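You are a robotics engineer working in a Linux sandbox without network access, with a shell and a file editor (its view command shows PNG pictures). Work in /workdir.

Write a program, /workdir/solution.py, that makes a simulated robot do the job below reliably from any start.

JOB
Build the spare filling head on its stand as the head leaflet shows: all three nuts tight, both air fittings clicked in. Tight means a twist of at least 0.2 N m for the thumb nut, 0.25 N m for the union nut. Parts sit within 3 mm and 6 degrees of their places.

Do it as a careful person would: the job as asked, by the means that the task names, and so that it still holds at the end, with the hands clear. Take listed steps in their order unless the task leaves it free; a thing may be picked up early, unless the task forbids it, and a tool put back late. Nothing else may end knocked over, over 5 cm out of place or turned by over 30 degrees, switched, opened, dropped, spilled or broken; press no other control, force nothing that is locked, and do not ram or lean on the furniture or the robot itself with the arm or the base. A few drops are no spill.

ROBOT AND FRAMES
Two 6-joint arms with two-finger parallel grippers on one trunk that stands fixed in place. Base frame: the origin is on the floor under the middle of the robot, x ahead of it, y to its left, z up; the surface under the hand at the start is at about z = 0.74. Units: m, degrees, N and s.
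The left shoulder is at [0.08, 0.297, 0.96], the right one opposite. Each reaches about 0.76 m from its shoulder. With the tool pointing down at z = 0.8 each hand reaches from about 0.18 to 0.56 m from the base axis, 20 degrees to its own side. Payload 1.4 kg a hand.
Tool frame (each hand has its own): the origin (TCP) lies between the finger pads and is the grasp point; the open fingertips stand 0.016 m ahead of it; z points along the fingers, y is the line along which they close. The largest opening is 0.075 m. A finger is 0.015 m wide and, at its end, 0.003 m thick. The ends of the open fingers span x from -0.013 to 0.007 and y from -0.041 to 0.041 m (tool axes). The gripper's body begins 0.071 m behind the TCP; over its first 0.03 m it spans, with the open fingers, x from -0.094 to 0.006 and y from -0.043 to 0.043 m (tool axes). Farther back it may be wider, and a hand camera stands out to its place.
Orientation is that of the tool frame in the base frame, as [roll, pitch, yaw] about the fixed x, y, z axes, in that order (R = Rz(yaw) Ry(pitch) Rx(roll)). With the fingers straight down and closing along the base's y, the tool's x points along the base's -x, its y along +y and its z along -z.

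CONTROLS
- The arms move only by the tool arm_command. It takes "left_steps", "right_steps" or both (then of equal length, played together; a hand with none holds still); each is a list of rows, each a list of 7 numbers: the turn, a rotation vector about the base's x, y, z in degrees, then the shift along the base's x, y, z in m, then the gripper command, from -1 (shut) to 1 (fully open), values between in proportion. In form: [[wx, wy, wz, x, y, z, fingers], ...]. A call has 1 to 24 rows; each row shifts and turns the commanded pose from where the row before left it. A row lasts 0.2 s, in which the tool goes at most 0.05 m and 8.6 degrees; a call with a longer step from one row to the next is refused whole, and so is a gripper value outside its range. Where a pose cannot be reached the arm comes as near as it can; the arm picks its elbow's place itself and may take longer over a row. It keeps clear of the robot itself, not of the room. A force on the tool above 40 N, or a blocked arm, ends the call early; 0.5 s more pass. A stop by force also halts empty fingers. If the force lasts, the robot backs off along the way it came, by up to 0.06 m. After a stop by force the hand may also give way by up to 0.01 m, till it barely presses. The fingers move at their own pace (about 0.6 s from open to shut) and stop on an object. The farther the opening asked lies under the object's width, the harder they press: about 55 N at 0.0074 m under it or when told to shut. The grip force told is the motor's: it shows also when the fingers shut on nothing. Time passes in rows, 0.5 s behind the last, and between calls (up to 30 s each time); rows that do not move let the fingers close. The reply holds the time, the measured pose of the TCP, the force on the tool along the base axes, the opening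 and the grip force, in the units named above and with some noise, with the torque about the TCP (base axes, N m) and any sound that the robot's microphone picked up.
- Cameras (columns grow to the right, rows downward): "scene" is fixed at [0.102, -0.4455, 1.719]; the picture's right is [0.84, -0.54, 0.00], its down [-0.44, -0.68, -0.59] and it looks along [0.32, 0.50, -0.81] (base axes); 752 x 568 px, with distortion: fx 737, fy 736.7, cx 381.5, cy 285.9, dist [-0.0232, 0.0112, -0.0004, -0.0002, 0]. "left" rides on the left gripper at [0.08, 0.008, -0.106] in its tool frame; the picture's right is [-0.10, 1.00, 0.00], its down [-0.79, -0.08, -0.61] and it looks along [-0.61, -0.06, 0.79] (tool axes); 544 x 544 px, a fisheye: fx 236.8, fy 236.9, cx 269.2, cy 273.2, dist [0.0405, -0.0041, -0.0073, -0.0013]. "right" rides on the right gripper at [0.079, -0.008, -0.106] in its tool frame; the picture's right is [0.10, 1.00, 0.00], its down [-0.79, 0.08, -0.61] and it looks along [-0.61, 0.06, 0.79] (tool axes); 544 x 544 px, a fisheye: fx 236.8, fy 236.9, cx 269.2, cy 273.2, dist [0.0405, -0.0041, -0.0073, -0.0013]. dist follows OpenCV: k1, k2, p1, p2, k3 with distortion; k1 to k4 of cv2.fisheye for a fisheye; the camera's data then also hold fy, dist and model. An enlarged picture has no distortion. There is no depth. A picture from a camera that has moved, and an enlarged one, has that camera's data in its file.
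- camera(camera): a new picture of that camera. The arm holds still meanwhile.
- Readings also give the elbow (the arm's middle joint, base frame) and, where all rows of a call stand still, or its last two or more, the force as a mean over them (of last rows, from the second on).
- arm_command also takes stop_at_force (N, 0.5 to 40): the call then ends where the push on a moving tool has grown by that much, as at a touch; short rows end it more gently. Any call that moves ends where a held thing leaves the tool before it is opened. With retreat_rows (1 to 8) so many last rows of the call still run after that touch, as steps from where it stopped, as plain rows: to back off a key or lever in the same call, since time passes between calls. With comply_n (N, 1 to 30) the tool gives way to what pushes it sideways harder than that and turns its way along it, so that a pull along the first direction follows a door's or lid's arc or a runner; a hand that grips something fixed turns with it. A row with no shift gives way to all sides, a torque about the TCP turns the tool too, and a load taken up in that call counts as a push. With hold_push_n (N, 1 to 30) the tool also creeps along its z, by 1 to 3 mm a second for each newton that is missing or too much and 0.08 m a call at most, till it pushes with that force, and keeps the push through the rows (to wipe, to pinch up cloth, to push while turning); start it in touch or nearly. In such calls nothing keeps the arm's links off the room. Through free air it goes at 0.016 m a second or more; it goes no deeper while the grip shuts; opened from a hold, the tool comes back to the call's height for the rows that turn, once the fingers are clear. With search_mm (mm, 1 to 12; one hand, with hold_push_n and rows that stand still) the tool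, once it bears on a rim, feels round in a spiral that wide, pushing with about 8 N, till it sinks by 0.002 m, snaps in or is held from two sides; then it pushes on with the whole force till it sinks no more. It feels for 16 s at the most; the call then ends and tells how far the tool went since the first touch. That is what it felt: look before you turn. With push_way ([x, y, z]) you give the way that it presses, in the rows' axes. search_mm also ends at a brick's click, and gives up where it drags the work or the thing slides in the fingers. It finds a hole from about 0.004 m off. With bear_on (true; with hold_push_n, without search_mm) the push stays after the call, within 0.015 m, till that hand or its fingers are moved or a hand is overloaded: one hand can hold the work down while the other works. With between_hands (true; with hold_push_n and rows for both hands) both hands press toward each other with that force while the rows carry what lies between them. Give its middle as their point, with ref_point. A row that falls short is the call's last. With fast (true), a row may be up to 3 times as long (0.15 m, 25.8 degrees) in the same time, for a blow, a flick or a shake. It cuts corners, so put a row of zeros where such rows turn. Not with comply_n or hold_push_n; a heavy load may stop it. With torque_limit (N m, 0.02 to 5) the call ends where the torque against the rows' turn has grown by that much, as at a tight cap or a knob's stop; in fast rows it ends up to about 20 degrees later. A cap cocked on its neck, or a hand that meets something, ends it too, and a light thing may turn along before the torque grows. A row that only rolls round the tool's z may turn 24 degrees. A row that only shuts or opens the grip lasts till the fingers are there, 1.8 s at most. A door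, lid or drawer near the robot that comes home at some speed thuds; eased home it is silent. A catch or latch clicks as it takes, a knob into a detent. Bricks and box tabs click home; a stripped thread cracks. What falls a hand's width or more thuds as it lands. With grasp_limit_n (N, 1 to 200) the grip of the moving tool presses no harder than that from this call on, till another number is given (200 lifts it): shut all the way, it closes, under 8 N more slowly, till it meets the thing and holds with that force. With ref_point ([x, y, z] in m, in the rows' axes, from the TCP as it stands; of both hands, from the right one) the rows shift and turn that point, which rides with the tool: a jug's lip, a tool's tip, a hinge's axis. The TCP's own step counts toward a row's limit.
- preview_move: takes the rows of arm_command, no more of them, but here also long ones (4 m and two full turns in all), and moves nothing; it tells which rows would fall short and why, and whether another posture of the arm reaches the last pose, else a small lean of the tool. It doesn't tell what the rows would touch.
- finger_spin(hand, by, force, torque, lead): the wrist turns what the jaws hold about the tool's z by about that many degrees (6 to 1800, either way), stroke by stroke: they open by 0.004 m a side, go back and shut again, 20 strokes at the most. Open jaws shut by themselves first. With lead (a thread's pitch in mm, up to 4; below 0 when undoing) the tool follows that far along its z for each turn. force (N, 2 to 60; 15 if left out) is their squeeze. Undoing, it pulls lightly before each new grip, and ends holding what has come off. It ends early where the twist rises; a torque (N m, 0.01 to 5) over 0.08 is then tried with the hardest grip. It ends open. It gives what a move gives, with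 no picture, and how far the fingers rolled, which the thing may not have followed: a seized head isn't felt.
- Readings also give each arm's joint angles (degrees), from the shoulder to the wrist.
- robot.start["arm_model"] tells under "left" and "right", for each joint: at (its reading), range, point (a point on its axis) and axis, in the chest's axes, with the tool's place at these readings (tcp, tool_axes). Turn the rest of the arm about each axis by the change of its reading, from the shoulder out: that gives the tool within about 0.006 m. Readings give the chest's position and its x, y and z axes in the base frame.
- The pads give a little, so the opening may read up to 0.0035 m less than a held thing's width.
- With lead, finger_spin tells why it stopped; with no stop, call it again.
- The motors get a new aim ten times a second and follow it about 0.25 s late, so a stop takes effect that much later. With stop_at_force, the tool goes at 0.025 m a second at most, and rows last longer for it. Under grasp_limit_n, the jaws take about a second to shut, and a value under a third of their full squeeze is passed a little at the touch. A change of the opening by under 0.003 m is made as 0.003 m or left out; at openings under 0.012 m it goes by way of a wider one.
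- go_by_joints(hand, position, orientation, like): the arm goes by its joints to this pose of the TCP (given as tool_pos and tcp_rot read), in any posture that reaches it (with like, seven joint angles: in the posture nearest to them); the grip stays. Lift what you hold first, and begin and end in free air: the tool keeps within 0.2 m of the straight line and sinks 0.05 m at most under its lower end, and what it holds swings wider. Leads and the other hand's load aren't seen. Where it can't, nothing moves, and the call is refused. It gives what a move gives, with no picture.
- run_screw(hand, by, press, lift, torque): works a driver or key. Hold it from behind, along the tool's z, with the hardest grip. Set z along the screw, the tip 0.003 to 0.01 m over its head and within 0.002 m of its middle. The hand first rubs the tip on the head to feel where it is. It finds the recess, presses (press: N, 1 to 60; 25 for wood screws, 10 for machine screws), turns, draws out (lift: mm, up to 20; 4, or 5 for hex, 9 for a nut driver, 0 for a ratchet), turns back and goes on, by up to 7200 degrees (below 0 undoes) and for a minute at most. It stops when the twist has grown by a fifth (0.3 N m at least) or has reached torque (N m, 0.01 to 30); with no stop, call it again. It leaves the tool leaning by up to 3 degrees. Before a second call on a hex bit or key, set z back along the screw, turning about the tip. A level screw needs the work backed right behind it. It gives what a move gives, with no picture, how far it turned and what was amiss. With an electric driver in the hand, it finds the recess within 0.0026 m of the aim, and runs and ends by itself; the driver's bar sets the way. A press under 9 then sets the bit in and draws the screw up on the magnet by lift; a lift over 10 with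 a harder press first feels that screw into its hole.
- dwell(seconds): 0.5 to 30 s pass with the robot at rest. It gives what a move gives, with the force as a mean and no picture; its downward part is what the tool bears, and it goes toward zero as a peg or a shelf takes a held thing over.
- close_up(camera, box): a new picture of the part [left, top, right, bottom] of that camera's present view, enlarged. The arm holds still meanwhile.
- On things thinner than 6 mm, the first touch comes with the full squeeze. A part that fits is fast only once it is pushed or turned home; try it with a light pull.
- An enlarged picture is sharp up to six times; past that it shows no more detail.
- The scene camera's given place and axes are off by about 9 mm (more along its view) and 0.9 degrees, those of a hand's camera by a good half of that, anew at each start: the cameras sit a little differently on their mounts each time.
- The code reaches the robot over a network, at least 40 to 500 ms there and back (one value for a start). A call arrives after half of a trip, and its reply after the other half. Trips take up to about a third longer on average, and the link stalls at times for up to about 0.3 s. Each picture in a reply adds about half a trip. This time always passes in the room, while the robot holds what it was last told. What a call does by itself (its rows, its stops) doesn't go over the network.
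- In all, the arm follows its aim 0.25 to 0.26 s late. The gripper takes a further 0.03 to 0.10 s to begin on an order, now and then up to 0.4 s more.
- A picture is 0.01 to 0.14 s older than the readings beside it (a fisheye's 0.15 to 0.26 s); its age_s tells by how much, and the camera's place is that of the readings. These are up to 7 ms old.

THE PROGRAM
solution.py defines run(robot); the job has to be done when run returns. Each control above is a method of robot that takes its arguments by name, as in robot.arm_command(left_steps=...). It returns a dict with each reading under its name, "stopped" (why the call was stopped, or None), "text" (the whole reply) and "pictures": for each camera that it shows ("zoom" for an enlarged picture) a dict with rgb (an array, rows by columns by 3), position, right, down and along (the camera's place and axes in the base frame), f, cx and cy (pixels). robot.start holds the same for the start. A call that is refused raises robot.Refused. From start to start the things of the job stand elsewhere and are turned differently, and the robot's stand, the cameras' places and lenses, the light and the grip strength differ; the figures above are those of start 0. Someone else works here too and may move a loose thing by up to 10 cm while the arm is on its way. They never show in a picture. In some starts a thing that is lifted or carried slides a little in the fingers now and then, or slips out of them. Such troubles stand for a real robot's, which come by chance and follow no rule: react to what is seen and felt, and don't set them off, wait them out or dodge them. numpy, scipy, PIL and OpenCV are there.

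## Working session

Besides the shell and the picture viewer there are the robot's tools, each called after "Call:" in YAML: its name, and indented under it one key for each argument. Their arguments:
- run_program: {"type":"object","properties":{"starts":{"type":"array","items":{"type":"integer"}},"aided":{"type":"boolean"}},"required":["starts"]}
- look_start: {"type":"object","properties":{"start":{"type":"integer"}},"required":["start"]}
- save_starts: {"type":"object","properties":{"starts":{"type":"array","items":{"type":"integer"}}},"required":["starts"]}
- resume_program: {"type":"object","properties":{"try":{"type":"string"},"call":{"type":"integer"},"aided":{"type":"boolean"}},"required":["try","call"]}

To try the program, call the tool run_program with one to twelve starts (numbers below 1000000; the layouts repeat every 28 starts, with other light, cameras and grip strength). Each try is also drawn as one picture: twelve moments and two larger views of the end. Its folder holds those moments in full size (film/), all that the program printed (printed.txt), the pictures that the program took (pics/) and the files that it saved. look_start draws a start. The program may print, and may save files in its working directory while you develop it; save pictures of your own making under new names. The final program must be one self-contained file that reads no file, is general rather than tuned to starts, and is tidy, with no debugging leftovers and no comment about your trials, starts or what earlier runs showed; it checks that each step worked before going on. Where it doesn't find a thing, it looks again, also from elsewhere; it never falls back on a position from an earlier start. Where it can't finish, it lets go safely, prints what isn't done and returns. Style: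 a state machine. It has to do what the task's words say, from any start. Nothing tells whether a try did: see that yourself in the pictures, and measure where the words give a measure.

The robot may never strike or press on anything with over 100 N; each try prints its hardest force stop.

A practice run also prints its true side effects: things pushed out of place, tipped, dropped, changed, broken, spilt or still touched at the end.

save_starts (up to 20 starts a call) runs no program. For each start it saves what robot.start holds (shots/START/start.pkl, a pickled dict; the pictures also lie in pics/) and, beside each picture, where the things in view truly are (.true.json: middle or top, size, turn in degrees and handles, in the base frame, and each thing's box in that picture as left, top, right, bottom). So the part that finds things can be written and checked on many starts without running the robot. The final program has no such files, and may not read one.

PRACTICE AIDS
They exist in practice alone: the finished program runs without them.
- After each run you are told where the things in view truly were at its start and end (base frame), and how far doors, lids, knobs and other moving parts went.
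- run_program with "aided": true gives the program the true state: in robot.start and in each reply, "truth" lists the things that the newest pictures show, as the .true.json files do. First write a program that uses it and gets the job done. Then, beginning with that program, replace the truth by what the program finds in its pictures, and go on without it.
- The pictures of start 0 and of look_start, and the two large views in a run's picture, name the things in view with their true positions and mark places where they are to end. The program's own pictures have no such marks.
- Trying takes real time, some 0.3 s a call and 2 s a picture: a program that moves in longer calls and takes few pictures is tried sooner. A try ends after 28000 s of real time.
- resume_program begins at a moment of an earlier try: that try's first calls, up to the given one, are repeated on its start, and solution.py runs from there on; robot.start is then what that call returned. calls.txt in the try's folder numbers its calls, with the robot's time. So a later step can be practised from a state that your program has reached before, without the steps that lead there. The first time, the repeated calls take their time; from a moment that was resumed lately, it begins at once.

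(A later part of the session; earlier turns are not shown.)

View /workdir/dev/m0.png

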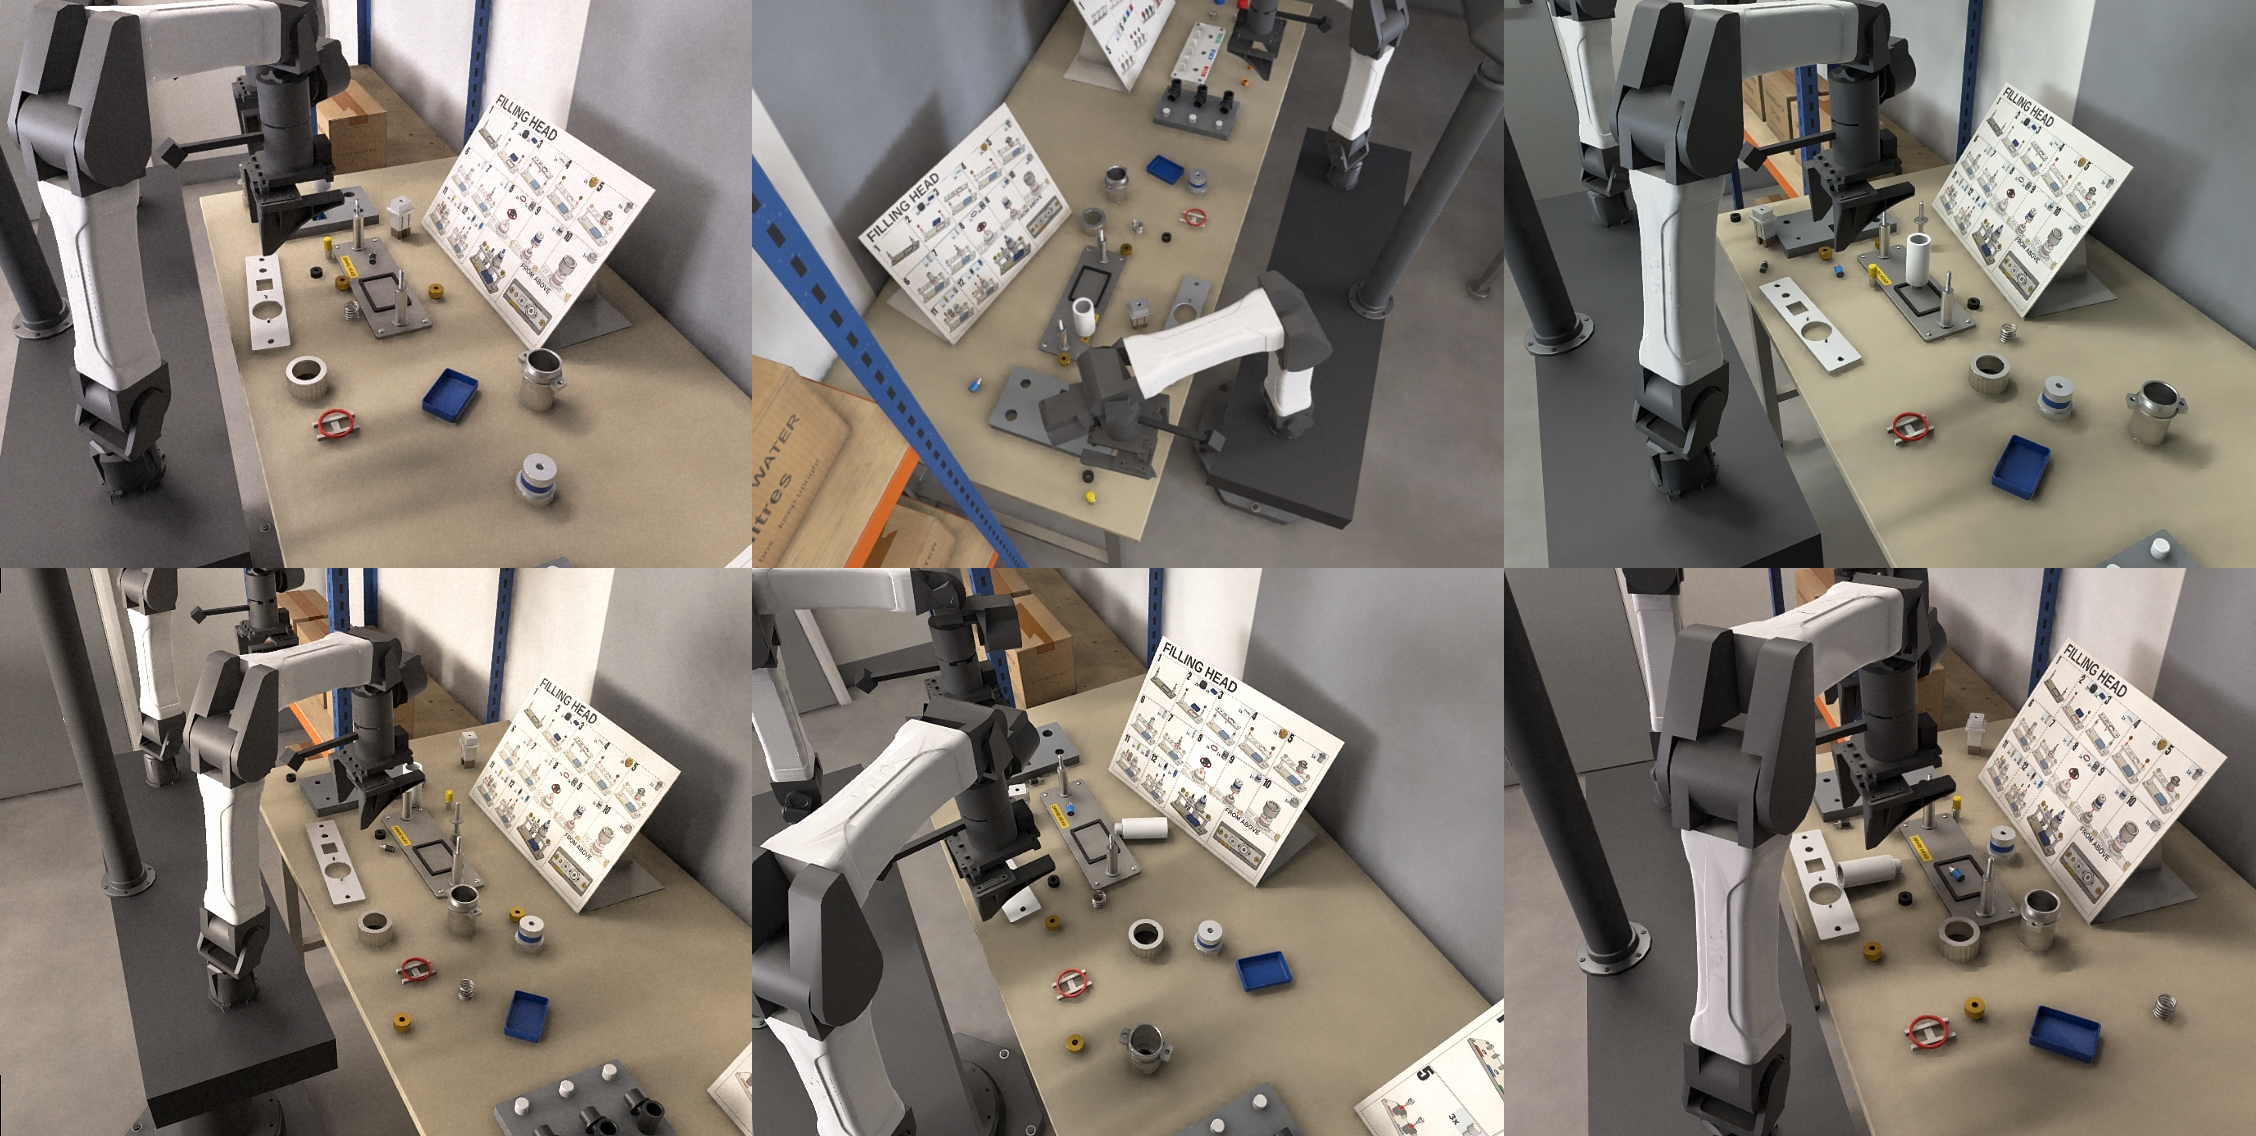

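View /workdir/dev/m1.png

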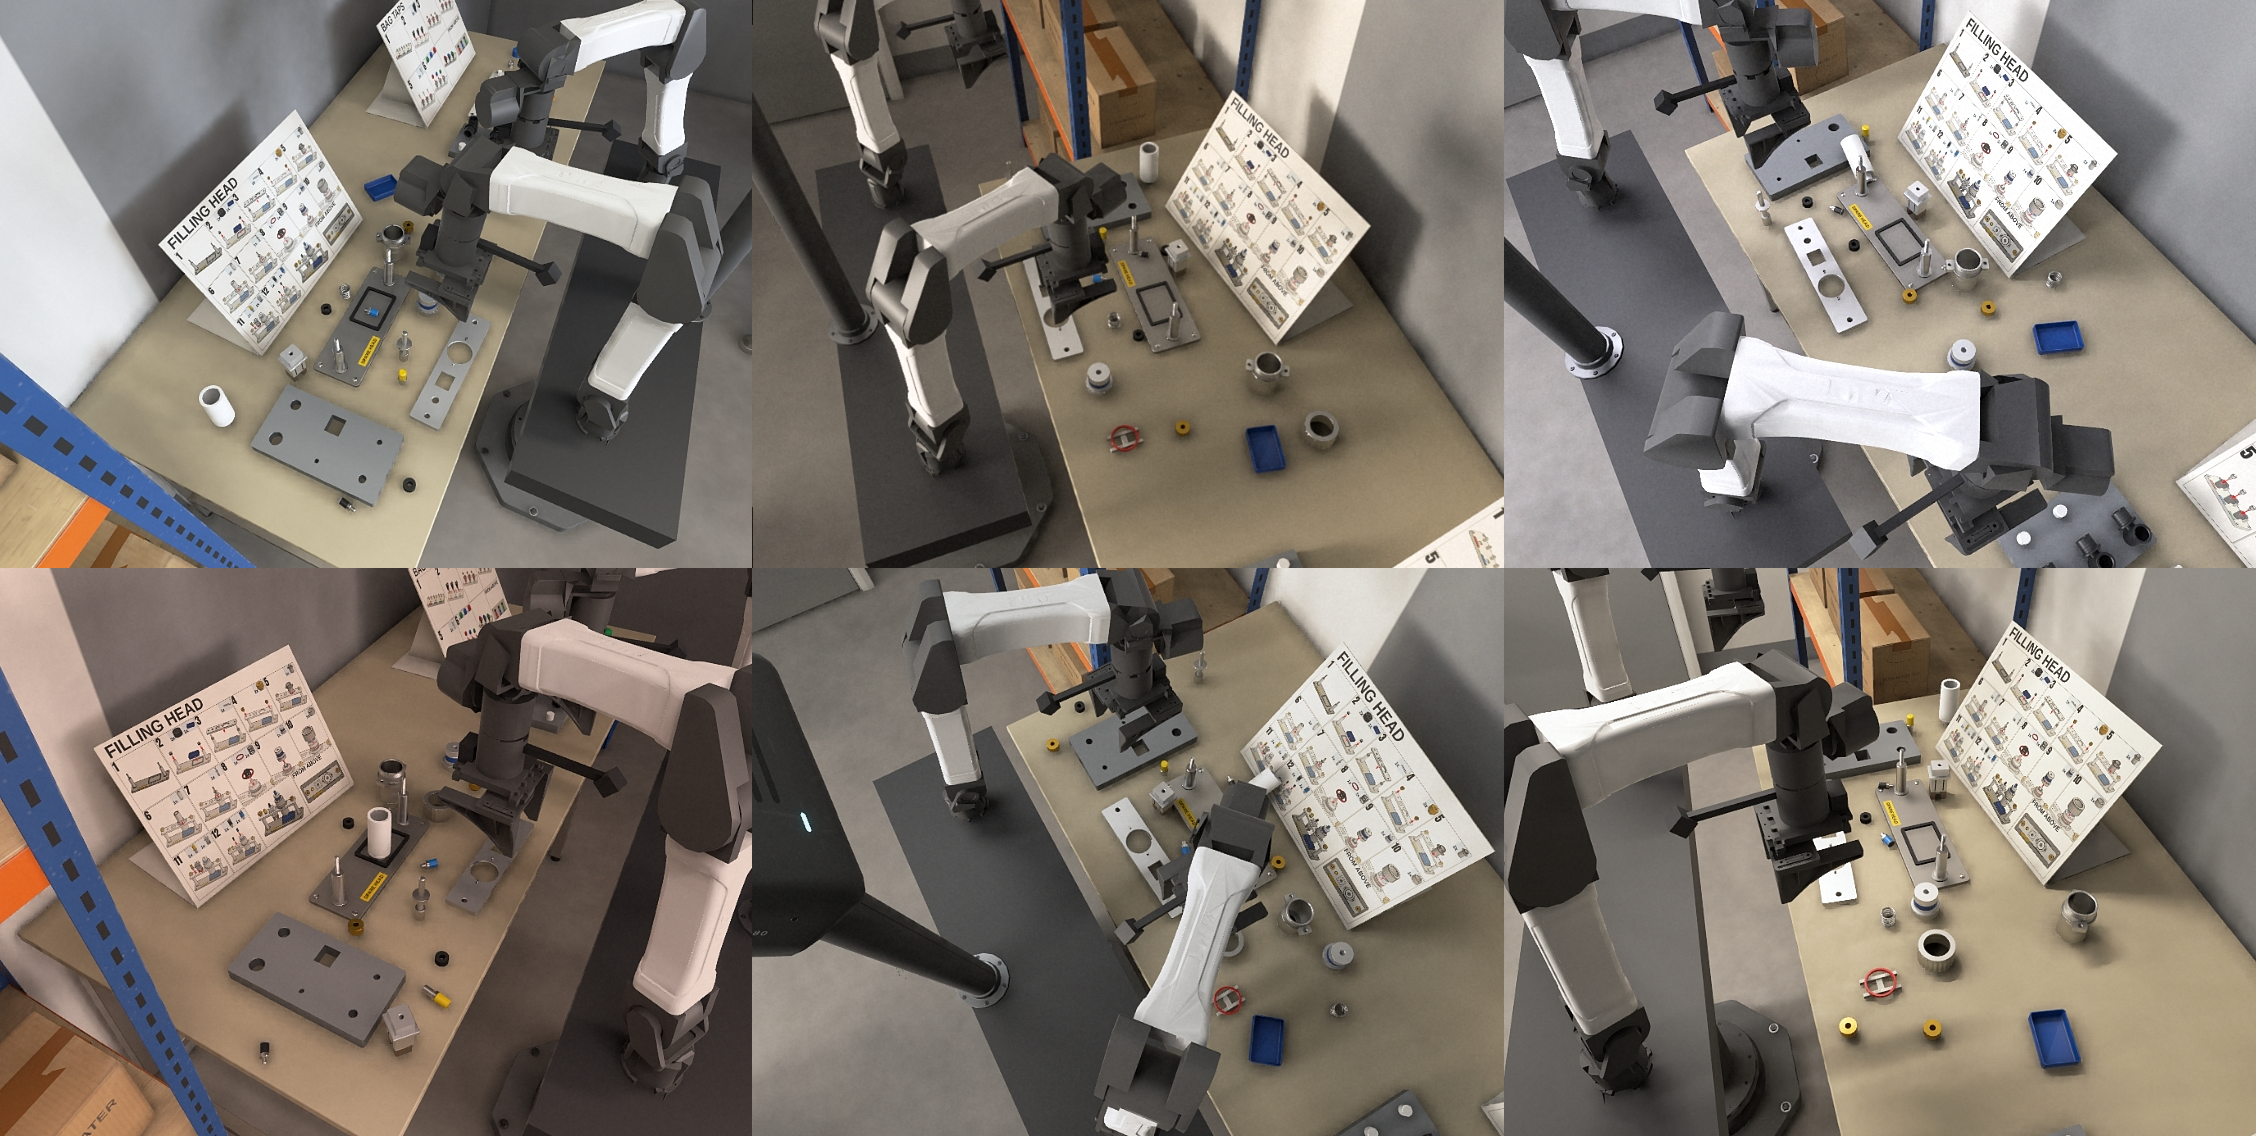

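```bash
cd /workdir; cat > dev/kin0.py <<'EOF'
import pickle, numpy as np
from scipy.spatial.transform import Rotation as Rot
np.set_printoptions(precision=4,suppress=True,linewidth=200)
J=[0,1,3,4,5,6]
def fk(m,q):
    R=np.eye(3);t=np.zeros(3);pts=[];ax=[]
    for k,j in enumerate(J):
        a=np.array(m['axis'][j]);a/=np.linalg.norm(a);p=np.array(m['point'][j])
        pts.append(R@p+t);ax.append(R@a)
        r=Rot.from_rotvec(a*np.radians(q[k]-m['at'][j])).as_matrix()
        t=R@(p-r@p)+t;R=R@r
    return R@np.array(m['tcp'])+t,R@np.array(m['tool_axes']).T,np.array(pts),np.array(ax)
for h in ('left','right'):
    P=[];A=[];T=[];RR=[]
    for s in range(20):
        d=pickle.load(open(f'shots/{s}/start.pkl','rb'))
        m=d['arm_model'][h]
        p,R,pts,ax=fk(m,[0,0,90,0,90,0])
        P.append(pts);A.append(ax);T.append(p);RR.append(R)
    print(h);print(np.mean(P,0),np.std(P,0).max());print(np.mean(A,0),np.std(A,0).max());print(np.mean(T,0),np.std(T,0));print(np.mean(RR,0),np.std(RR,0).max())
    C=[]
    for s in range(20):
        d=pickle.load(open(f'shots/{s}/start.pkl','rb'))
        R=Rot.from_euler('xyz',d[h+'_tcp_rot'],degrees=True).as_matrix();p=np.array(d[h+'_tool_pos'])
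        c=d['pictures'][h]
        if s<6: print(R.T@(c['position']-p),R.T@c['right'],R.T@c['along'],c['f'],c['fy'],c['cx'],c['cy'],c['dist'],c['rgb'].shape, d['pictures']['scene']['dist'])
print(d.keys(), d['pictures']['left'].keys())
EOF
python3 dev/kin0.py
```

```text
left
[[ 0.06    0.3    -0.0409]
 [ 0.08    0.3    -0.    ]
 [ 0.08    0.3     0.264 ]
 [ 0.325   0.3     0.324 ]
 [ 0.399   0.3     0.3635]
 [ 0.4343  0.3     0.324 ]] 6.463429297646677e-05
[[ 0.  0. -1.]
 [ 0.  1.  0.]
 [ 0.  1. -0.]
 [ 0.  1.  0.]
 [-0. -0.  1.]
 [-1.  0. -0.]] 9.743215950881247e-05
[0.5653 0.3    0.28  ] [0.0001 0.     0.0001]
[[ 0.      0.0001  1.    ]
 [-0.      1.     -0.    ]
 [-1.     -0.      0.    ]] 9.802512981309612e-05
[ 0.0794  0.0076 -0.1061] [-0.0981  0.9952 -0.001 ] [-0.6085 -0.0593  0.7914] 236.8 236.9 269.2 273.2 [ 0.0405 -0.0041 -0.0073 -0.0013] (544, 544, 3) [-0.0232  0.0112 -0.0004 -0.0002  0.    ]
[ 0.0799  0.0077 -0.1059] [-0.0987  0.9951  0.0011] [-0.6098 -0.0613  0.7902] 236.8 236.9 269.2 273.2 [ 0.0405 -0.0041 -0.0073 -0.0013] (544, 544, 3) [-0.0232  0.0112 -0.0004 -0.0002  0.    ]
[ 0.0796  0.0076 -0.1057] [-0.0987  0.995  -0.0011] [-0.6097 -0.0597  0.7904] 236.8 236.9 269.2 273.2 [ 0.0405 -0.0041 -0.0073 -0.0013] (544, 544, 3) [-0.0232  0.0112 -0.0004 -0.0002  0.    ]
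[ 0.0795  0.0081 -0.1061] [-0.0968  0.9953 -0.0001] [-0.6095 -0.0593  0.7906] 236.8 236.9 269.2 273.2 [ 0.0405 -0.0041 -0.0073 -0.0013] (544, 544, 3) [-0.0232  0.0112 -0.0004 -0.0002  0.    ]
[ 0.0796  0.0079 -0.1059] [-0.0975  0.9952  0.0015] [-0.6098 -0.0608  0.7902] 236.8 236.9 269.2 273.2 [ 0.0405 -0.0041 -0.0073 -0.0013] (544, 544, 3) [-0.0232  0.0112 -0.0004 -0.0002  0.    ]
[ 0.0799  0.0078 -0.1059] [-0.0975  0.9952 -0.001 ] [-0.6092 -0.0589  0.7908] 236.8 236.9 269.2 273.2 [ 0.0405 -0.0041 -0.0073 -0.0013] (544, 544, 3) [-0.0232  0.0112 -0.0004 -0.0002  0.    ]
right
[[ 0.06   -0.3    -0.0409]
 [ 0.08   -0.3    -0.    ]
 [ 0.08   -0.3     0.264 ]
 [ 0.325  -0.3     0.324 ]
 [ 0.399  -0.3     0.3635]
 [ 0.4343 -0.3     0.324 ]] 6.35293572284165e-05
[[ 0.  0.  1.]
 [ 0.  1.  0.]
 [ 0.  1. -0.]
 [ 0.  1. -0.]
 [ 0. -0. -1.]
 [ 1. -0.  0.]] 8.426858722963033e-05
[ 0.5653 -0.3     0.28  ] [0.     0.     0.0001]
[[ 0.  0.  1.]
 [ 0.  1. -0.]
 [-1.  0.  0.]] 8.508419586325995e-05
[ 0.0795 -0.0078 -0.1058] [ 0.0978  0.9952 -0.0013] [-0.608   0.0607  0.7916] 236.8 236.9 269.2 273.2 [ 0.0405 -0.0041 -0.0073 -0.0013] (544, 544, 3) [-0.0232  0.0112 -0.0004 -0.0002  0.    ]
[ 0.0793 -0.0081 -0.1062] [ 0.0973  0.9953 -0.0001] [-0.6096  0.0596  0.7904] 236.8 236.9 269.2 273.2 [ 0.0405 -0.0041 -0.0073 -0.0013] (544, 544, 3) [-0.0232  0.0112 -0.0004 -0.0002  0.    ]
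[ 0.0796 -0.0078 -0.1059] [ 0.0951  0.9955 -0.0008] [-0.6089  0.0588  0.7911] 236.8 236.9 269.2 273.2 [ 0.0405 -0.0041 -0.0073 -0.0013] (544, 544, 3) [-0.0232  0.0112 -0.0004 -0.0002  0.    ]
[ 0.0794 -0.008  -0.1061] [ 0.0985  0.9952 -0.0017] [-0.6093  0.0616  0.7906] 236.8 236.9 269.2 273.2 [ 0.0405 -0.0041 -0.0073 -0.0013] (544, 544, 3) [-0.0232  0.0112 -0.0004 -0.0002  0.    ]
[ 0.0797 -0.0078 -0.106 ] [0.0975 0.9953 0.0017] [-0.61    0.0584  0.7902] 236.8 236.9 269.2 273.2 [ 0.0405 -0.0041 -0.0073 -0.0013] (544, 544, 3) [-0.0232  0.0112 -0.0004 -0.0002  0.    ]
[ 0.0795 -0.0077 -0.1063] [ 0.0977  0.9952 -0.0005] [-0.6084  0.0601  0.7913] 236.8 236.9 269.2 273.2 [ 0.0405 -0.0041 -0.0073 -0.0013] (544, 544, 3) [-0.0232  0.0112 -0.0004 -0.0002  0.    ]
dict_keys(['stopped', 'text', 't', 'left_tool_pos', 'left_tcp_rot', 'left_wrist_force', 'left_moment', 'left_opening', 'left_grasp_force', 'left_joint angles', 'left_elbow', 'right_tool_pos', 'right_tcp_rot', 'right_wrist_force', 'right_moment', 'right_opening', 'right_grasp_force', 'right_joint angles', 'right_elbow', 'chest position', 'chest axes', 'pictures', 'arm_model']) dict_keys(['position', 'right', 'down', 'along', 'f', 'cx', 'cy', 'fy', 'dist', 'model', 'age_s', 'rgb'])
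```

```bash
cd /workdir; cat > solution.py <<'EOF'
import numpy as np, time, os
from scipy.spatial.transform import Rotation as Rot
np.set_printoptions(precision=4,suppress=True,linewidth=200)
def run(robot):
    s = robot.start
    print(os.getcwd(), os.cpu_count())
    p=np.array(s['left_tool_pos']); 
    def mv(rows,show=False,**kw):
        nonlocal p
        t0=time.time()
        r=robot.arm_command(left_steps=rows,**kw)
        p=p+np.array(rows)[:,3:6].sum(0)
        print(f"t={r['t']:.1f} real={time.time()-t0:.2f} n={len(rows)} d={np.array(rows)[:,3:6].sum(0)*1000} pos={np.array(r['left_tool_pos'])*1000} err={(np.array(r['left_tool_pos'])-p)*1000} rot={r['left_tcp_rot']} F={r['left_wrist_force']} {r['stopped']} {list(r['pictures'])}")
        if show: print(r['text']); print([k for k in r])
        return r
    z=[0,0,0,0,0,0,1]
    mv([z],True)
    mv([z]*3)
    mv([[0,0,0,0.02,0,0,1]]*5,True)
    mv([z]*3)
    mv([z]*3)
    mv([[0,0,0,0,-0.02,-0.01,1]]*5)
    mv([z]*3)
    for ax in range(3):
        for sg in (1,-1):
            for i in range(6):
                row=list(z); row[3+ax]=0.001*sg
                mv([row])
    mv([z]*24)
    t0=time.time(); r=robot.camera(camera='left'); print(time.time()-t0, r['text'],[k for k in r])
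    t0=time.time(); r=robot.camera(camera='scene'); print(time.time()-t0, r['text'])
    for box in ([222,222,322,322],[122,122,422,422],[50,200,150,300],[200,200,400,260]):
        t0=time.time(); r=robot.close_up(camera='left',box=box); print(time.time()-t0, r['text'],{k:(v if k!='rgb' else v.shape) for k,v in r['pictures']['zoom'].items()})
    t0=time.time(); r=robot.preview_move(left_steps=[[0,0,0,0.3,0,0,1]]); print(time.time()-t0, r)
EOF
```

```text
(no output)
```

Call:
run_program:
  starts: [0]

```text
start 0: the program ran to its end; ended at 42 s after 51 calls; force stops 0; side effects: none; picture: runs/003_start0/film.png
truly, at the start (base frame, m): drip dish middle [0.557, -0.096, 0.749], turned 171.0 degrees; buffer middle [0.402, 0.273, 0.746], turned -84.0 degrees; buffer middle [0.493, 0.273, 0.746], turned 1.0 degrees; carrier plate middle [0.313, 0.089, 0.748], turned -92.0 degrees; valve body middle [0.429, -0.318, 0.779], turned 57.0 degrees; nozzle liner middle [0.53, 0.497, 0.791], turned -167.0 degrees; valve stem middle [0.285, 0.477, 0.789], turned -171.0 degrees; valve spring middle [0.448, -0.021, 0.753], turned -109.0 degrees; valve gasket middle [0.355, -0.17, 0.75], turned -90.0 degrees; air cylinder middle [0.547, -0.222, 0.764], turned 103.0 degrees; cap gripper middle [0.585, 0.17, 0.78], turned -110.0 degrees; photo eye middle [0.382, 0.212, 0.763], turned -123.0 degrees; thumb nut middle [0.42, 0.085, 0.75], turned -170.0 degrees; thumb nut middle [0.436, 0.173, 0.75], turned -118.0 degrees; union nut middle [0.621, -0.345, 0.757], turned -31.0 degrees; blue air fitting middle [0.431, 0.22, 0.748], turned -166.0 degrees
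truly, at the end (base frame, m): drip dish middle [0.557, -0.096, 0.749], turned 171.0 degrees; buffer middle [0.402, 0.273, 0.746], turned -84.0 degrees; buffer middle [0.493, 0.273, 0.746], turned 1.0 degrees; carrier plate middle [0.313, 0.089, 0.748], turned -92.0 degrees; valve body middle [0.429, -0.318, 0.779], turned 57.0 degrees; nozzle liner middle [0.53, 0.497, 0.791], turned -167.0 degrees; valve stem middle [0.285, 0.477, 0.789], turned -171.0 degrees; valve spring middle [0.448, -0.021, 0.753], turned -109.0 degrees; valve gasket middle [0.355, -0.17, 0.75], turned -90.0 degrees; air cylinder middle [0.547, -0.222, 0.764], turned 103.0 degrees; cap gripper middle [0.585, 0.17, 0.78], turned -110.0 degrees; photo eye middle [0.382, 0.212, 0.763], turned -123.0 degrees; thumb nut middle [0.42, 0.085, 0.75], turned -170.0 degrees; thumb nut middle [0.436, 0.173, 0.75], turned -118.0 degrees; union nut middle [0.621, -0.345, 0.757], turned -31.0 degrees; blue air fitting middle [0.431, 0.22, 0.748], turned -166.0 degrees
[-178.7, 0.1, 178.7] F=[-2.8, 1.1, -2.6] None []
t=33.8 real=0.58 n=1 d=[ 0.  0. -1.] pos=[399.1 155.9 957.6] err=[-3.4  2.1  0.1] rot=[-178.7, 0.1, 178.7] F=[-1.7, 0.9, -0.7] None []
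t=34.5 real=0.32 n=1 d=[ 0.  0. -1.] pos=[398.8 155.9 957.6] err=[-3.7  2.1  1.1] rot=[-178.7, 0.1, 178.7] F=[-1.6, 1.2, -0.5] None []
t=35.3 real=0.32 n=1 d=[ 0.  0. -1.] pos=[398.8 155.9 957.6] err=[-3.7  2.1  2.1] rot=[-178.7, 0.1, 178.7] F=[-2.3, 0.8, -0.5] None []
t=36.1 real=0.32 n=1 d=[ 0.  0. -1.] pos=[398.8 155.9 957.5] err=[-3.7  2.1  3. ] rot=[-178.7, 0.1, 178.7] F=[0.5, 0.2, 0.2] None []
t=41.4 real=1.99 n=24 d=[0 0 0] pos=[398.8 155.8 957.3] err=[-3.7  2.   2.8] rot=[-178.7, 0.1, 178.7] F=[0.7, 0.4, 0.6] None []
0.8091919422149658 taken ['stopped', 'text', 'taken', 'pictures']
0.6474623680114746 taken
0.4655632972717285 5.29 times; it has an f, cx and cy of its own {'position': array([0.3196, 0.168 , 1.0628]), 'right': array([ 0.1208,  0.9925, -0.0225]), 'down': array([ 0.7848, -0.0817,  0.6143]), 'along': array([ 0.6079, -0.0918, -0.7887]), 'f': 1252.7, 'cx': 256.1, 'cy': 278.6, 'age_s': 0.181, 'rgb': (544, 544, 3)}
0.47649121284484863 1.35 times; it has an f, cx and cy of its own {'position': array([0.3196, 0.168 , 1.0628]), 'right': array([ 0.1208,  0.9925, -0.0225]), 'down': array([ 0.7848, -0.0817,  0.6143]), 'along': array([ 0.6079, -0.0918, -0.7887]), 'f': 319.8, 'cx': 265.0, 'cy': 274.8, 'age_s': 0.161, 'rgb': (544, 544, 3)}
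0.4576106071472168 2.94 times; it has an f, cx and cy of its own {'position': array([0.3196, 0.168 , 1.0628]), 'right': array([ 0.1208,  0.9925, -0.0225]), 'down': array([ 0.7848, -0.0817,  0.6143]), 'along': array([ 0.6079, -0.0918, -0.7887]), 'f': 696.9, 'cx': 924.6, 'cy': 372.0, 'age_s': 0.164, 'rgb': (544, 544, 3)}
0.4523749351501465 2.45 times; it has an f, cx and cy of its own {'position': array([0.3196, 0.168 , 1.0628]), 'right': array([ 0.1208,  0.9925, -0.0225]), 'down': array([ 0.7848, -0.0817,  0.6143]), 'along': array([ 0.6079, -0.0918, -0.7887]), 'f': 580.8, 'cx': 179.2, 'cy': 390.2, 'age_s': 0.154, 'rgb': (544, 544, 3)}
0.09845232963562012 {'stopped': None, 'text': 'left hand would fall short: row 1 (row 1: joint 4 at its end (1 is at the shoulder); short by 0.244 m and 0.0 degrees; no clear posture reaches the last pose from here)', 'left hand would fall short': 'row 1 (row 1: joint 4 at its end (1 is at the shoulder); short by 0.244 m and 0.0 degrees; no clear posture reaches the last pose from here)', 'pictures': {}}
```

```bash
cd /workdir; cat $(ls -d runs/* | tail -1)/printed.txt | cut -c1-260 | head -90
```

```text
/workdir/runs/003_start0 2
t=0.8 real=0.33 n=1 d=[0 0 0] pos=[ 302.4  254.  1004.4] err=[-0.1  0.2 -0.1] rot=[-178.7, 0.8, 179.4] F=[-0.2, 0.0, 0.2] None []
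t: 0.8
left_tool_pos: [0.3024, 0.254, 1.0044]
left_tcp_rot: [-178.7, 0.8, 179.4]
left_wrist_force: [-0.2, 0.0, 0.2]
left_mean force: [-0.1, -0.12, -0.11]
left_moment: [0.0, -0.02, 0.04]
left_opening: 0.0749
left_grasp_force: 0.0
left_joint angles: [8.5, 3.2, 0.0, 95.6, 80.2, 88.8, 8.0]
left_elbow: [0.0938, 0.295, 1.224]
right_tool_pos: [0.2884, -0.4147, 1.0021]
right_tcp_rot: [-179.7, -2.1, 179.2]
right_wrist_force: [0.3, -0.1, 0.4]
right_mean force: [-0.08, 0.1, 0.14]
right_moment: [0.0, 0.02, -0.01]
right_opening: 0.0749
right_grasp_force: 0.0
right_joint angles: [-22.3, 7.0, 0.0, 92.6, 82.3, 91.0, -21.5]
right_elbow: [0.1079, -0.32, 1.2219]
left joints allow a turn about the tool's z of: [130.0, -110.0]
chest position: [-0.0002, 0.0, 0.9602]
chest axes: [[1.0, 0.0, 0.0], [0.0, 1.0, 0.0], [0.0, 0.0, 1.0]]
['stopped', 'text', 't', 'left_tool_pos', 'left_tcp_rot', 'left_wrist_force', 'left_mean force', 'left_moment', 'left_opening', 'left_grasp_force', 'left_joint angles', 'left_elbow', 'right_tool_pos', 'right_tcp_rot', 'right_wrist_force', 'right_mean force', '
t=1.9 real=0.44 n=3 d=[0 0 0] pos=[ 302.4  254.  1004.4] err=[-0.1  0.2 -0.1] rot=[-178.7, 0.8, 179.4] F=[0.1, 1.3, -0.2] None []
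t=3.7 real=0.69 n=5 d=[100.   0.   0.] pos=[ 405.2  250.8 1005.2] err=[ 2.7 -3.   0.7] rot=[-178.5, 2.8, 179.9] F=[-5.6, -0.3, -3.4] None []
t: 3.7
left_tool_pos: [0.4052, 0.2508, 1.0052]
left_tcp_rot: [-178.5, 2.8, 179.9]
left_wrist_force: [-5.6, -0.3, -3.4]
left_moment: [0.0, -0.05, 0.05]
left_opening: 0.0749
left_grasp_force: 0.0
left_joint angles: [6.7, 25.2, 0.0, 67.5, 84.4, 88.8, 6.7]
left_elbow: [0.192, 0.2841, 1.199]
right_tool_pos: [0.2884, -0.4148, 1.0021]
right_tcp_rot: [-179.7, -2.1, 179.2]
right_wrist_force: [0.0, -0.1, 0.6]
right_moment: [-0.01, 0.03, 0.02]
right_opening: 0.0749
right_grasp_force: 0.1
right_joint angles: [-22.4, 7.0, 0.0, 92.6, 82.3, 91.0, -21.5]
right_elbow: [0.1079, -0.32, 1.2219]
left joints allow a turn about the tool's z of: [130.0, -110.0]
chest position: [-0.0002, 0.0, 0.9602]
chest axes: [[1.0, 0.0, 0.0], [0.0, 1.0, 0.0], [0.0, 0.0, 1.0]]
['stopped', 'text', 't', 'left_tool_pos', 'left_tcp_rot', 'left_wrist_force', 'left_moment', 'left_opening', 'left_grasp_force', 'left_joint angles', 'left_elbow', 'right_tool_pos', 'right_tcp_rot', 'right_wrist_force', 'right_moment', 'right_opening', 'right_
t=4.9 real=0.43 n=3 d=[0 0 0] pos=[ 402.2  251.2 1005.8] err=[-0.3 -2.6  1.3] rot=[-178.6, 2.0, 179.9] F=[-5.9, 0.2, -3.1] None []
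t=6.0 real=0.44 n=3 d=[0 0 0] pos=[ 402.3  251.3 1005.8] err=[-0.2 -2.5  1.3] rot=[-178.6, 2.1, 179.9] F=[-5.5, -0.4, -2.6] None []
t=7.6 real=0.91 n=5 d=[   0. -100.  -50.] pos=[399.1 156.5 966.2] err=[-3.4  2.7 11.7] rot=[-178.3, 1.1, 178.1] F=[-0.5, 0.3, 1.4] None []
t=8.8 real=0.43 n=3 d=[0 0 0] pos=[400.  155.7 965.7] err=[-2.5  1.9 11.2] rot=[-178.3, 1.2, 178.6] F=[-1.0, 1.1, 0.9] None []
t=9.5 real=0.30 n=1 d=[1. 0. 0.] pos=[400.  155.6 965.6] err=[-3.5  1.8 11.1] rot=[-178.3, 1.2, 178.6] F=[-1.5, 0.5, 2.0] None []
t=10.3 real=0.30 n=1 d=[1. 0. 0.] pos=[400.2 155.8 963.9] err=[-4.3  2.   9.4] rot=[-178.4, 0.9, 178.7] F=[-3.5, 1.5, 1.7] None []
t=11.0 real=0.30 n=1 d=[1. 0. 0.] pos=[400.2 155.7 963.8] err=[-5.3  1.9  9.3] rot=[-178.4, 0.9, 178.7] F=[-2.5, 1.0, 0.9] None []
t=11.8 real=0.30 n=1 d=[1. 0. 0.] pos=[400.3 155.8 962.4] err=[-6.2  2.   7.9] rot=[-178.4, 0.7, 178.7] F=[-4.3, 1.7, -1.0] None []
t=12.5 real=0.58 n=1 d=[1. 0. 0.] pos=[400.5 156.1 962.3] err=[-7.   2.3  7.8] rot=[-178.5, 0.7, 178.7] F=[-4.2, 0.6, -0.6] None []
t=13.3 real=0.31 n=1 d=[1. 0. 0.] pos=[400.7 156.  960.6] err=[-7.8  2.2  6.1] rot=[-178.6, 0.4, 178.7] F=[-4.5, 2.1, -1.4] None []
t=14.1 real=0.31 n=1 d=[-1.  0.  0.] pos=[400.7 156.2 960.6] err=[-6.8  2.4  6.1] rot=[-178.6, 0.4, 178.8] F=[-5.3, 1.9, -0.1] None []
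t=14.8 real=0.31 n=1 d=[-1.  0.  0.] pos=[400.6 155.8 960.6] err=[-5.9  2.   6.1] rot=[-178.5, 0.4, 178.7] F=[-4.2, 0.7, -1.0] None []
t=15.6 real=0.31 n=1 d=[-1.  0.  0.] pos=[400.5 155.7 960.5] err=[-5.   1.9  6. ] rot=[-178.5, 0.4, 178.7] F=[-1.3, 0.7, -0.1] None []
t=16.3 real=0.31 n=1 d=[-1.  0.  0.] pos=[400.5 155.8 960.4] err=[-4.   2.   5.9] rot=[-178.5, 0.4, 178.7] F=[-0.2, -0.3, 0.3] None []
t=17.1 real=0.31 n=1 d=[-1.  0.  0.] pos=[400.3 155.7 960.4] err=[-3.2  1.9  5.9] rot=[-178.5, 0.4, 178.7] F=[0.3, 1.1, 0.5] None []
t=17.9 real=0.60 n=1 d=[-1.  0.  0.] pos=[400.6 155.6 960.2] err=[-1.9  1.8  5.7] rot=[-178.5, 0.5, 178.7] F=[1.8, 0.4, 1.3] None []
t=18.6 real=0.32 n=1 d=[0. 1. 0.] pos=[400.8 156.  960.2] err=[-1.7  1.2  5.7] rot=[-178.5, 0.5, 178.7] F=[2.4, -0.3, 1.5] None []
t=19.4 real=0.32 n=1 d=[0. 1. 0.] pos=[399.9 156.6 959.3] err=[-2.6  0.8  4.8] rot=[-178.6, 0.3, 178.8] F=[2.5, 0.8, 0.9] None []
t=20.2 real=0.32 n=1 d=[0. 1. 0.] pos=[400.1 157.1 959.3] err=[-2.4  0.3  4.8] rot=[-178.6, 0.3, 178.8] F=[2.6, -1.3, 2.0] None []
t=20.9 real=0.30 n=1 d=[0. 1. 0.] pos=[400.4 157.3 959.3] err=[-2.1 -0.5  4.8] rot=[-178.6, 0.3, 178.9] F=[2.5, -0.9, 2.9] None []
t=21.7 real=0.32 n=1 d=[0. 1. 0.] pos=[399.3 158.  958.1] err=[-3.2 -0.8  3.6] rot=[-178.7, 0.1, 178.9] F=[2.0, -0.3, 2.2] None []
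t=22.4 real=0.33 n=1 d=[0. 1. 0.] pos=[399.1 158.1 957.6] err=[-3.4 -1.7  3.1] rot=[-178.7, 0.0, 178.9] F=[2.5, -0.8, 2.3] None []
t=23.2 real=0.58 n=1 d=[ 0. -1.  0.] pos=[399.3 158.  957.3] err=[-3.2 -0.8  2.8] rot=[-178.7, 0.1, 178.9] F=[2.7, -1.4, 1.8] None []
t=23.9 real=0.32 n=1 d=[ 0. -1.  0.] pos=[399.3 157.9 957.3] err=[-3.2  0.1  2.8] rot=[-178.7, 0.1, 178.9] F=[1.5, -0.9, 1.1] None []
t=24.7 real=0.33 n=1 d=[ 0. -1.  0.] pos=[399.2 157.4 957.3] err=[-3.3  0.6  2.8] rot=[-178.7, 0.1, 178.9] F=[1.8, -0.7, 1.4] None []
t=25.5 real=0.31 n=1 d=[ 0. -1.  0.] pos=[399.1 157.1 957.3] err=[-3.4  1.3  2.8] rot=[-178.7, 0.0, 178.8] F=[1.0, -0.3, 0.4] None []
t=26.2 real=0.31 n=1 d=[ 0. -1.  0.] pos=[398.9 156.4 957.3] err=[-3.6  1.6  2.8] rot=[-178.7, 0.0, 178.7] F=[2.7, 0.2, 1.0] None []
t=27.0 real=0.31 n=1 d=[ 0. -1.  0.] pos=[398.9 156.4 957.3] err=[-3.6  2.6  2.8] rot=[-178.7, 0.0, 178.7] F=[1.1, -0.2, 1.3] None []
t=27.7 real=0.33 n=1 d=[0. 0. 1.] pos=[398.8 156.2 957.3] err=[-3.7  2.4  1.8] rot=[-178.7, 0.0, 178.7] F=[0.5, 1.5, 1.0] None []
t=28.5 real=0.66 n=1 d=[0. 0. 1.] pos=[398.8 156.1 957.3] err=[-3.7  2.3  0.8] rot=[-178.7, 0.0, 178.7] F=[-0.1, 0.7, 0.4] None []
t=29.3 real=0.33 n=1 d=[0. 0. 1.] pos=[398.8 156.1 957.3] err=[-3.7  2.3 -0.2] rot=[-178.7, 0.0, 178.7] F=[-0.7, 1.4, 0.4] None []
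t=30.0 real=0.33 n=1 d=[0. 0. 1.] pos=[398.9 156.1 957.4] err=[-3.6  2.3 -1.1] rot=[-178.7, 0.0, 178.7] F=[-1.3, 0.8, -0.8] None []
t=30.8 real=0.32 n=1 d=[0. 0. 1.] pos=[399.  156.3 957.5] err=[-3.5  2.5 -2. ] rot=[-178.7, 0.0, 178.7] F=[-2.8, 2.0, -1.2] None []
t=31.5 real=0.32 n=1 d=[0. 0. 1.] pos=[399.  156.1 957.6] err=[-3.5  2.3 -2.9] rot=[-178.7, 0.0, 178.7] F=[-4.2, 2.0, -1.2] None []
t=32.3 real=0.31 n=1 d=[ 0.  0. -1.] pos=[399.  156.  957.6] err=[-3.5  2.2 -1.9] rot=[-178.7, 0.1, 178.7] F=[-3.0, 1.4, -2.5] None []
t=33.0 real=0.32 n=1 d=[ 0.  0. -1.] pos=[399.1 155.9 957.6] err=[-3.4  2.1 -0.9] rot=[-178.7, 0.1, 178.7] F=[-2.8, 1.1, -2.6] None []
t=33.8 real=0.58 n=1 d=[ 0.  0. -1.] pos=[399.1 155.9 957.6] err=[-3.4  2.1  0.1] rot=[-178.7, 0.1, 178.7] F=[-1.7, 0.9, -0.7] None []
t=34.5 real=0.32 n=1 d=[ 0.  0. -1.] pos=[398.8 155.9 957.6] err=[-3.7  2.1  1.1] rot=[-178.7, 0.1, 178.7] F=[-1.6, 1.2, -0.5] None []
t=35.3 real=0.32 n=1 d=[ 0.  0. -1.] pos=[398.8 155.9 957.6] err=[-3.7  2.1  2.1] rot=[-178.7, 0.1, 178.7] F=[-2.3, 0.8, -0.5] None []
t=36.1 real=0.32 n=1 d=[ 0.  0. -1.] pos=[398.8 155.9 957.5] err=[-3.7  2.1  3. ] rot=[-178.7, 0.1, 178.7] F=[0.5, 0.2, 0.2] None []
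t=41.4 real=1.99 n=24 d=[0 0 0] pos=[398.8 155.8 957.3] err=[-3.7  2.   2.8] rot=[-178.7, 0.1, 178.7] F=[0.7, 0.4, 0.6] None []
0.8091919422149658 taken ['stopped', 'text', 'taken', 'pictures']
```

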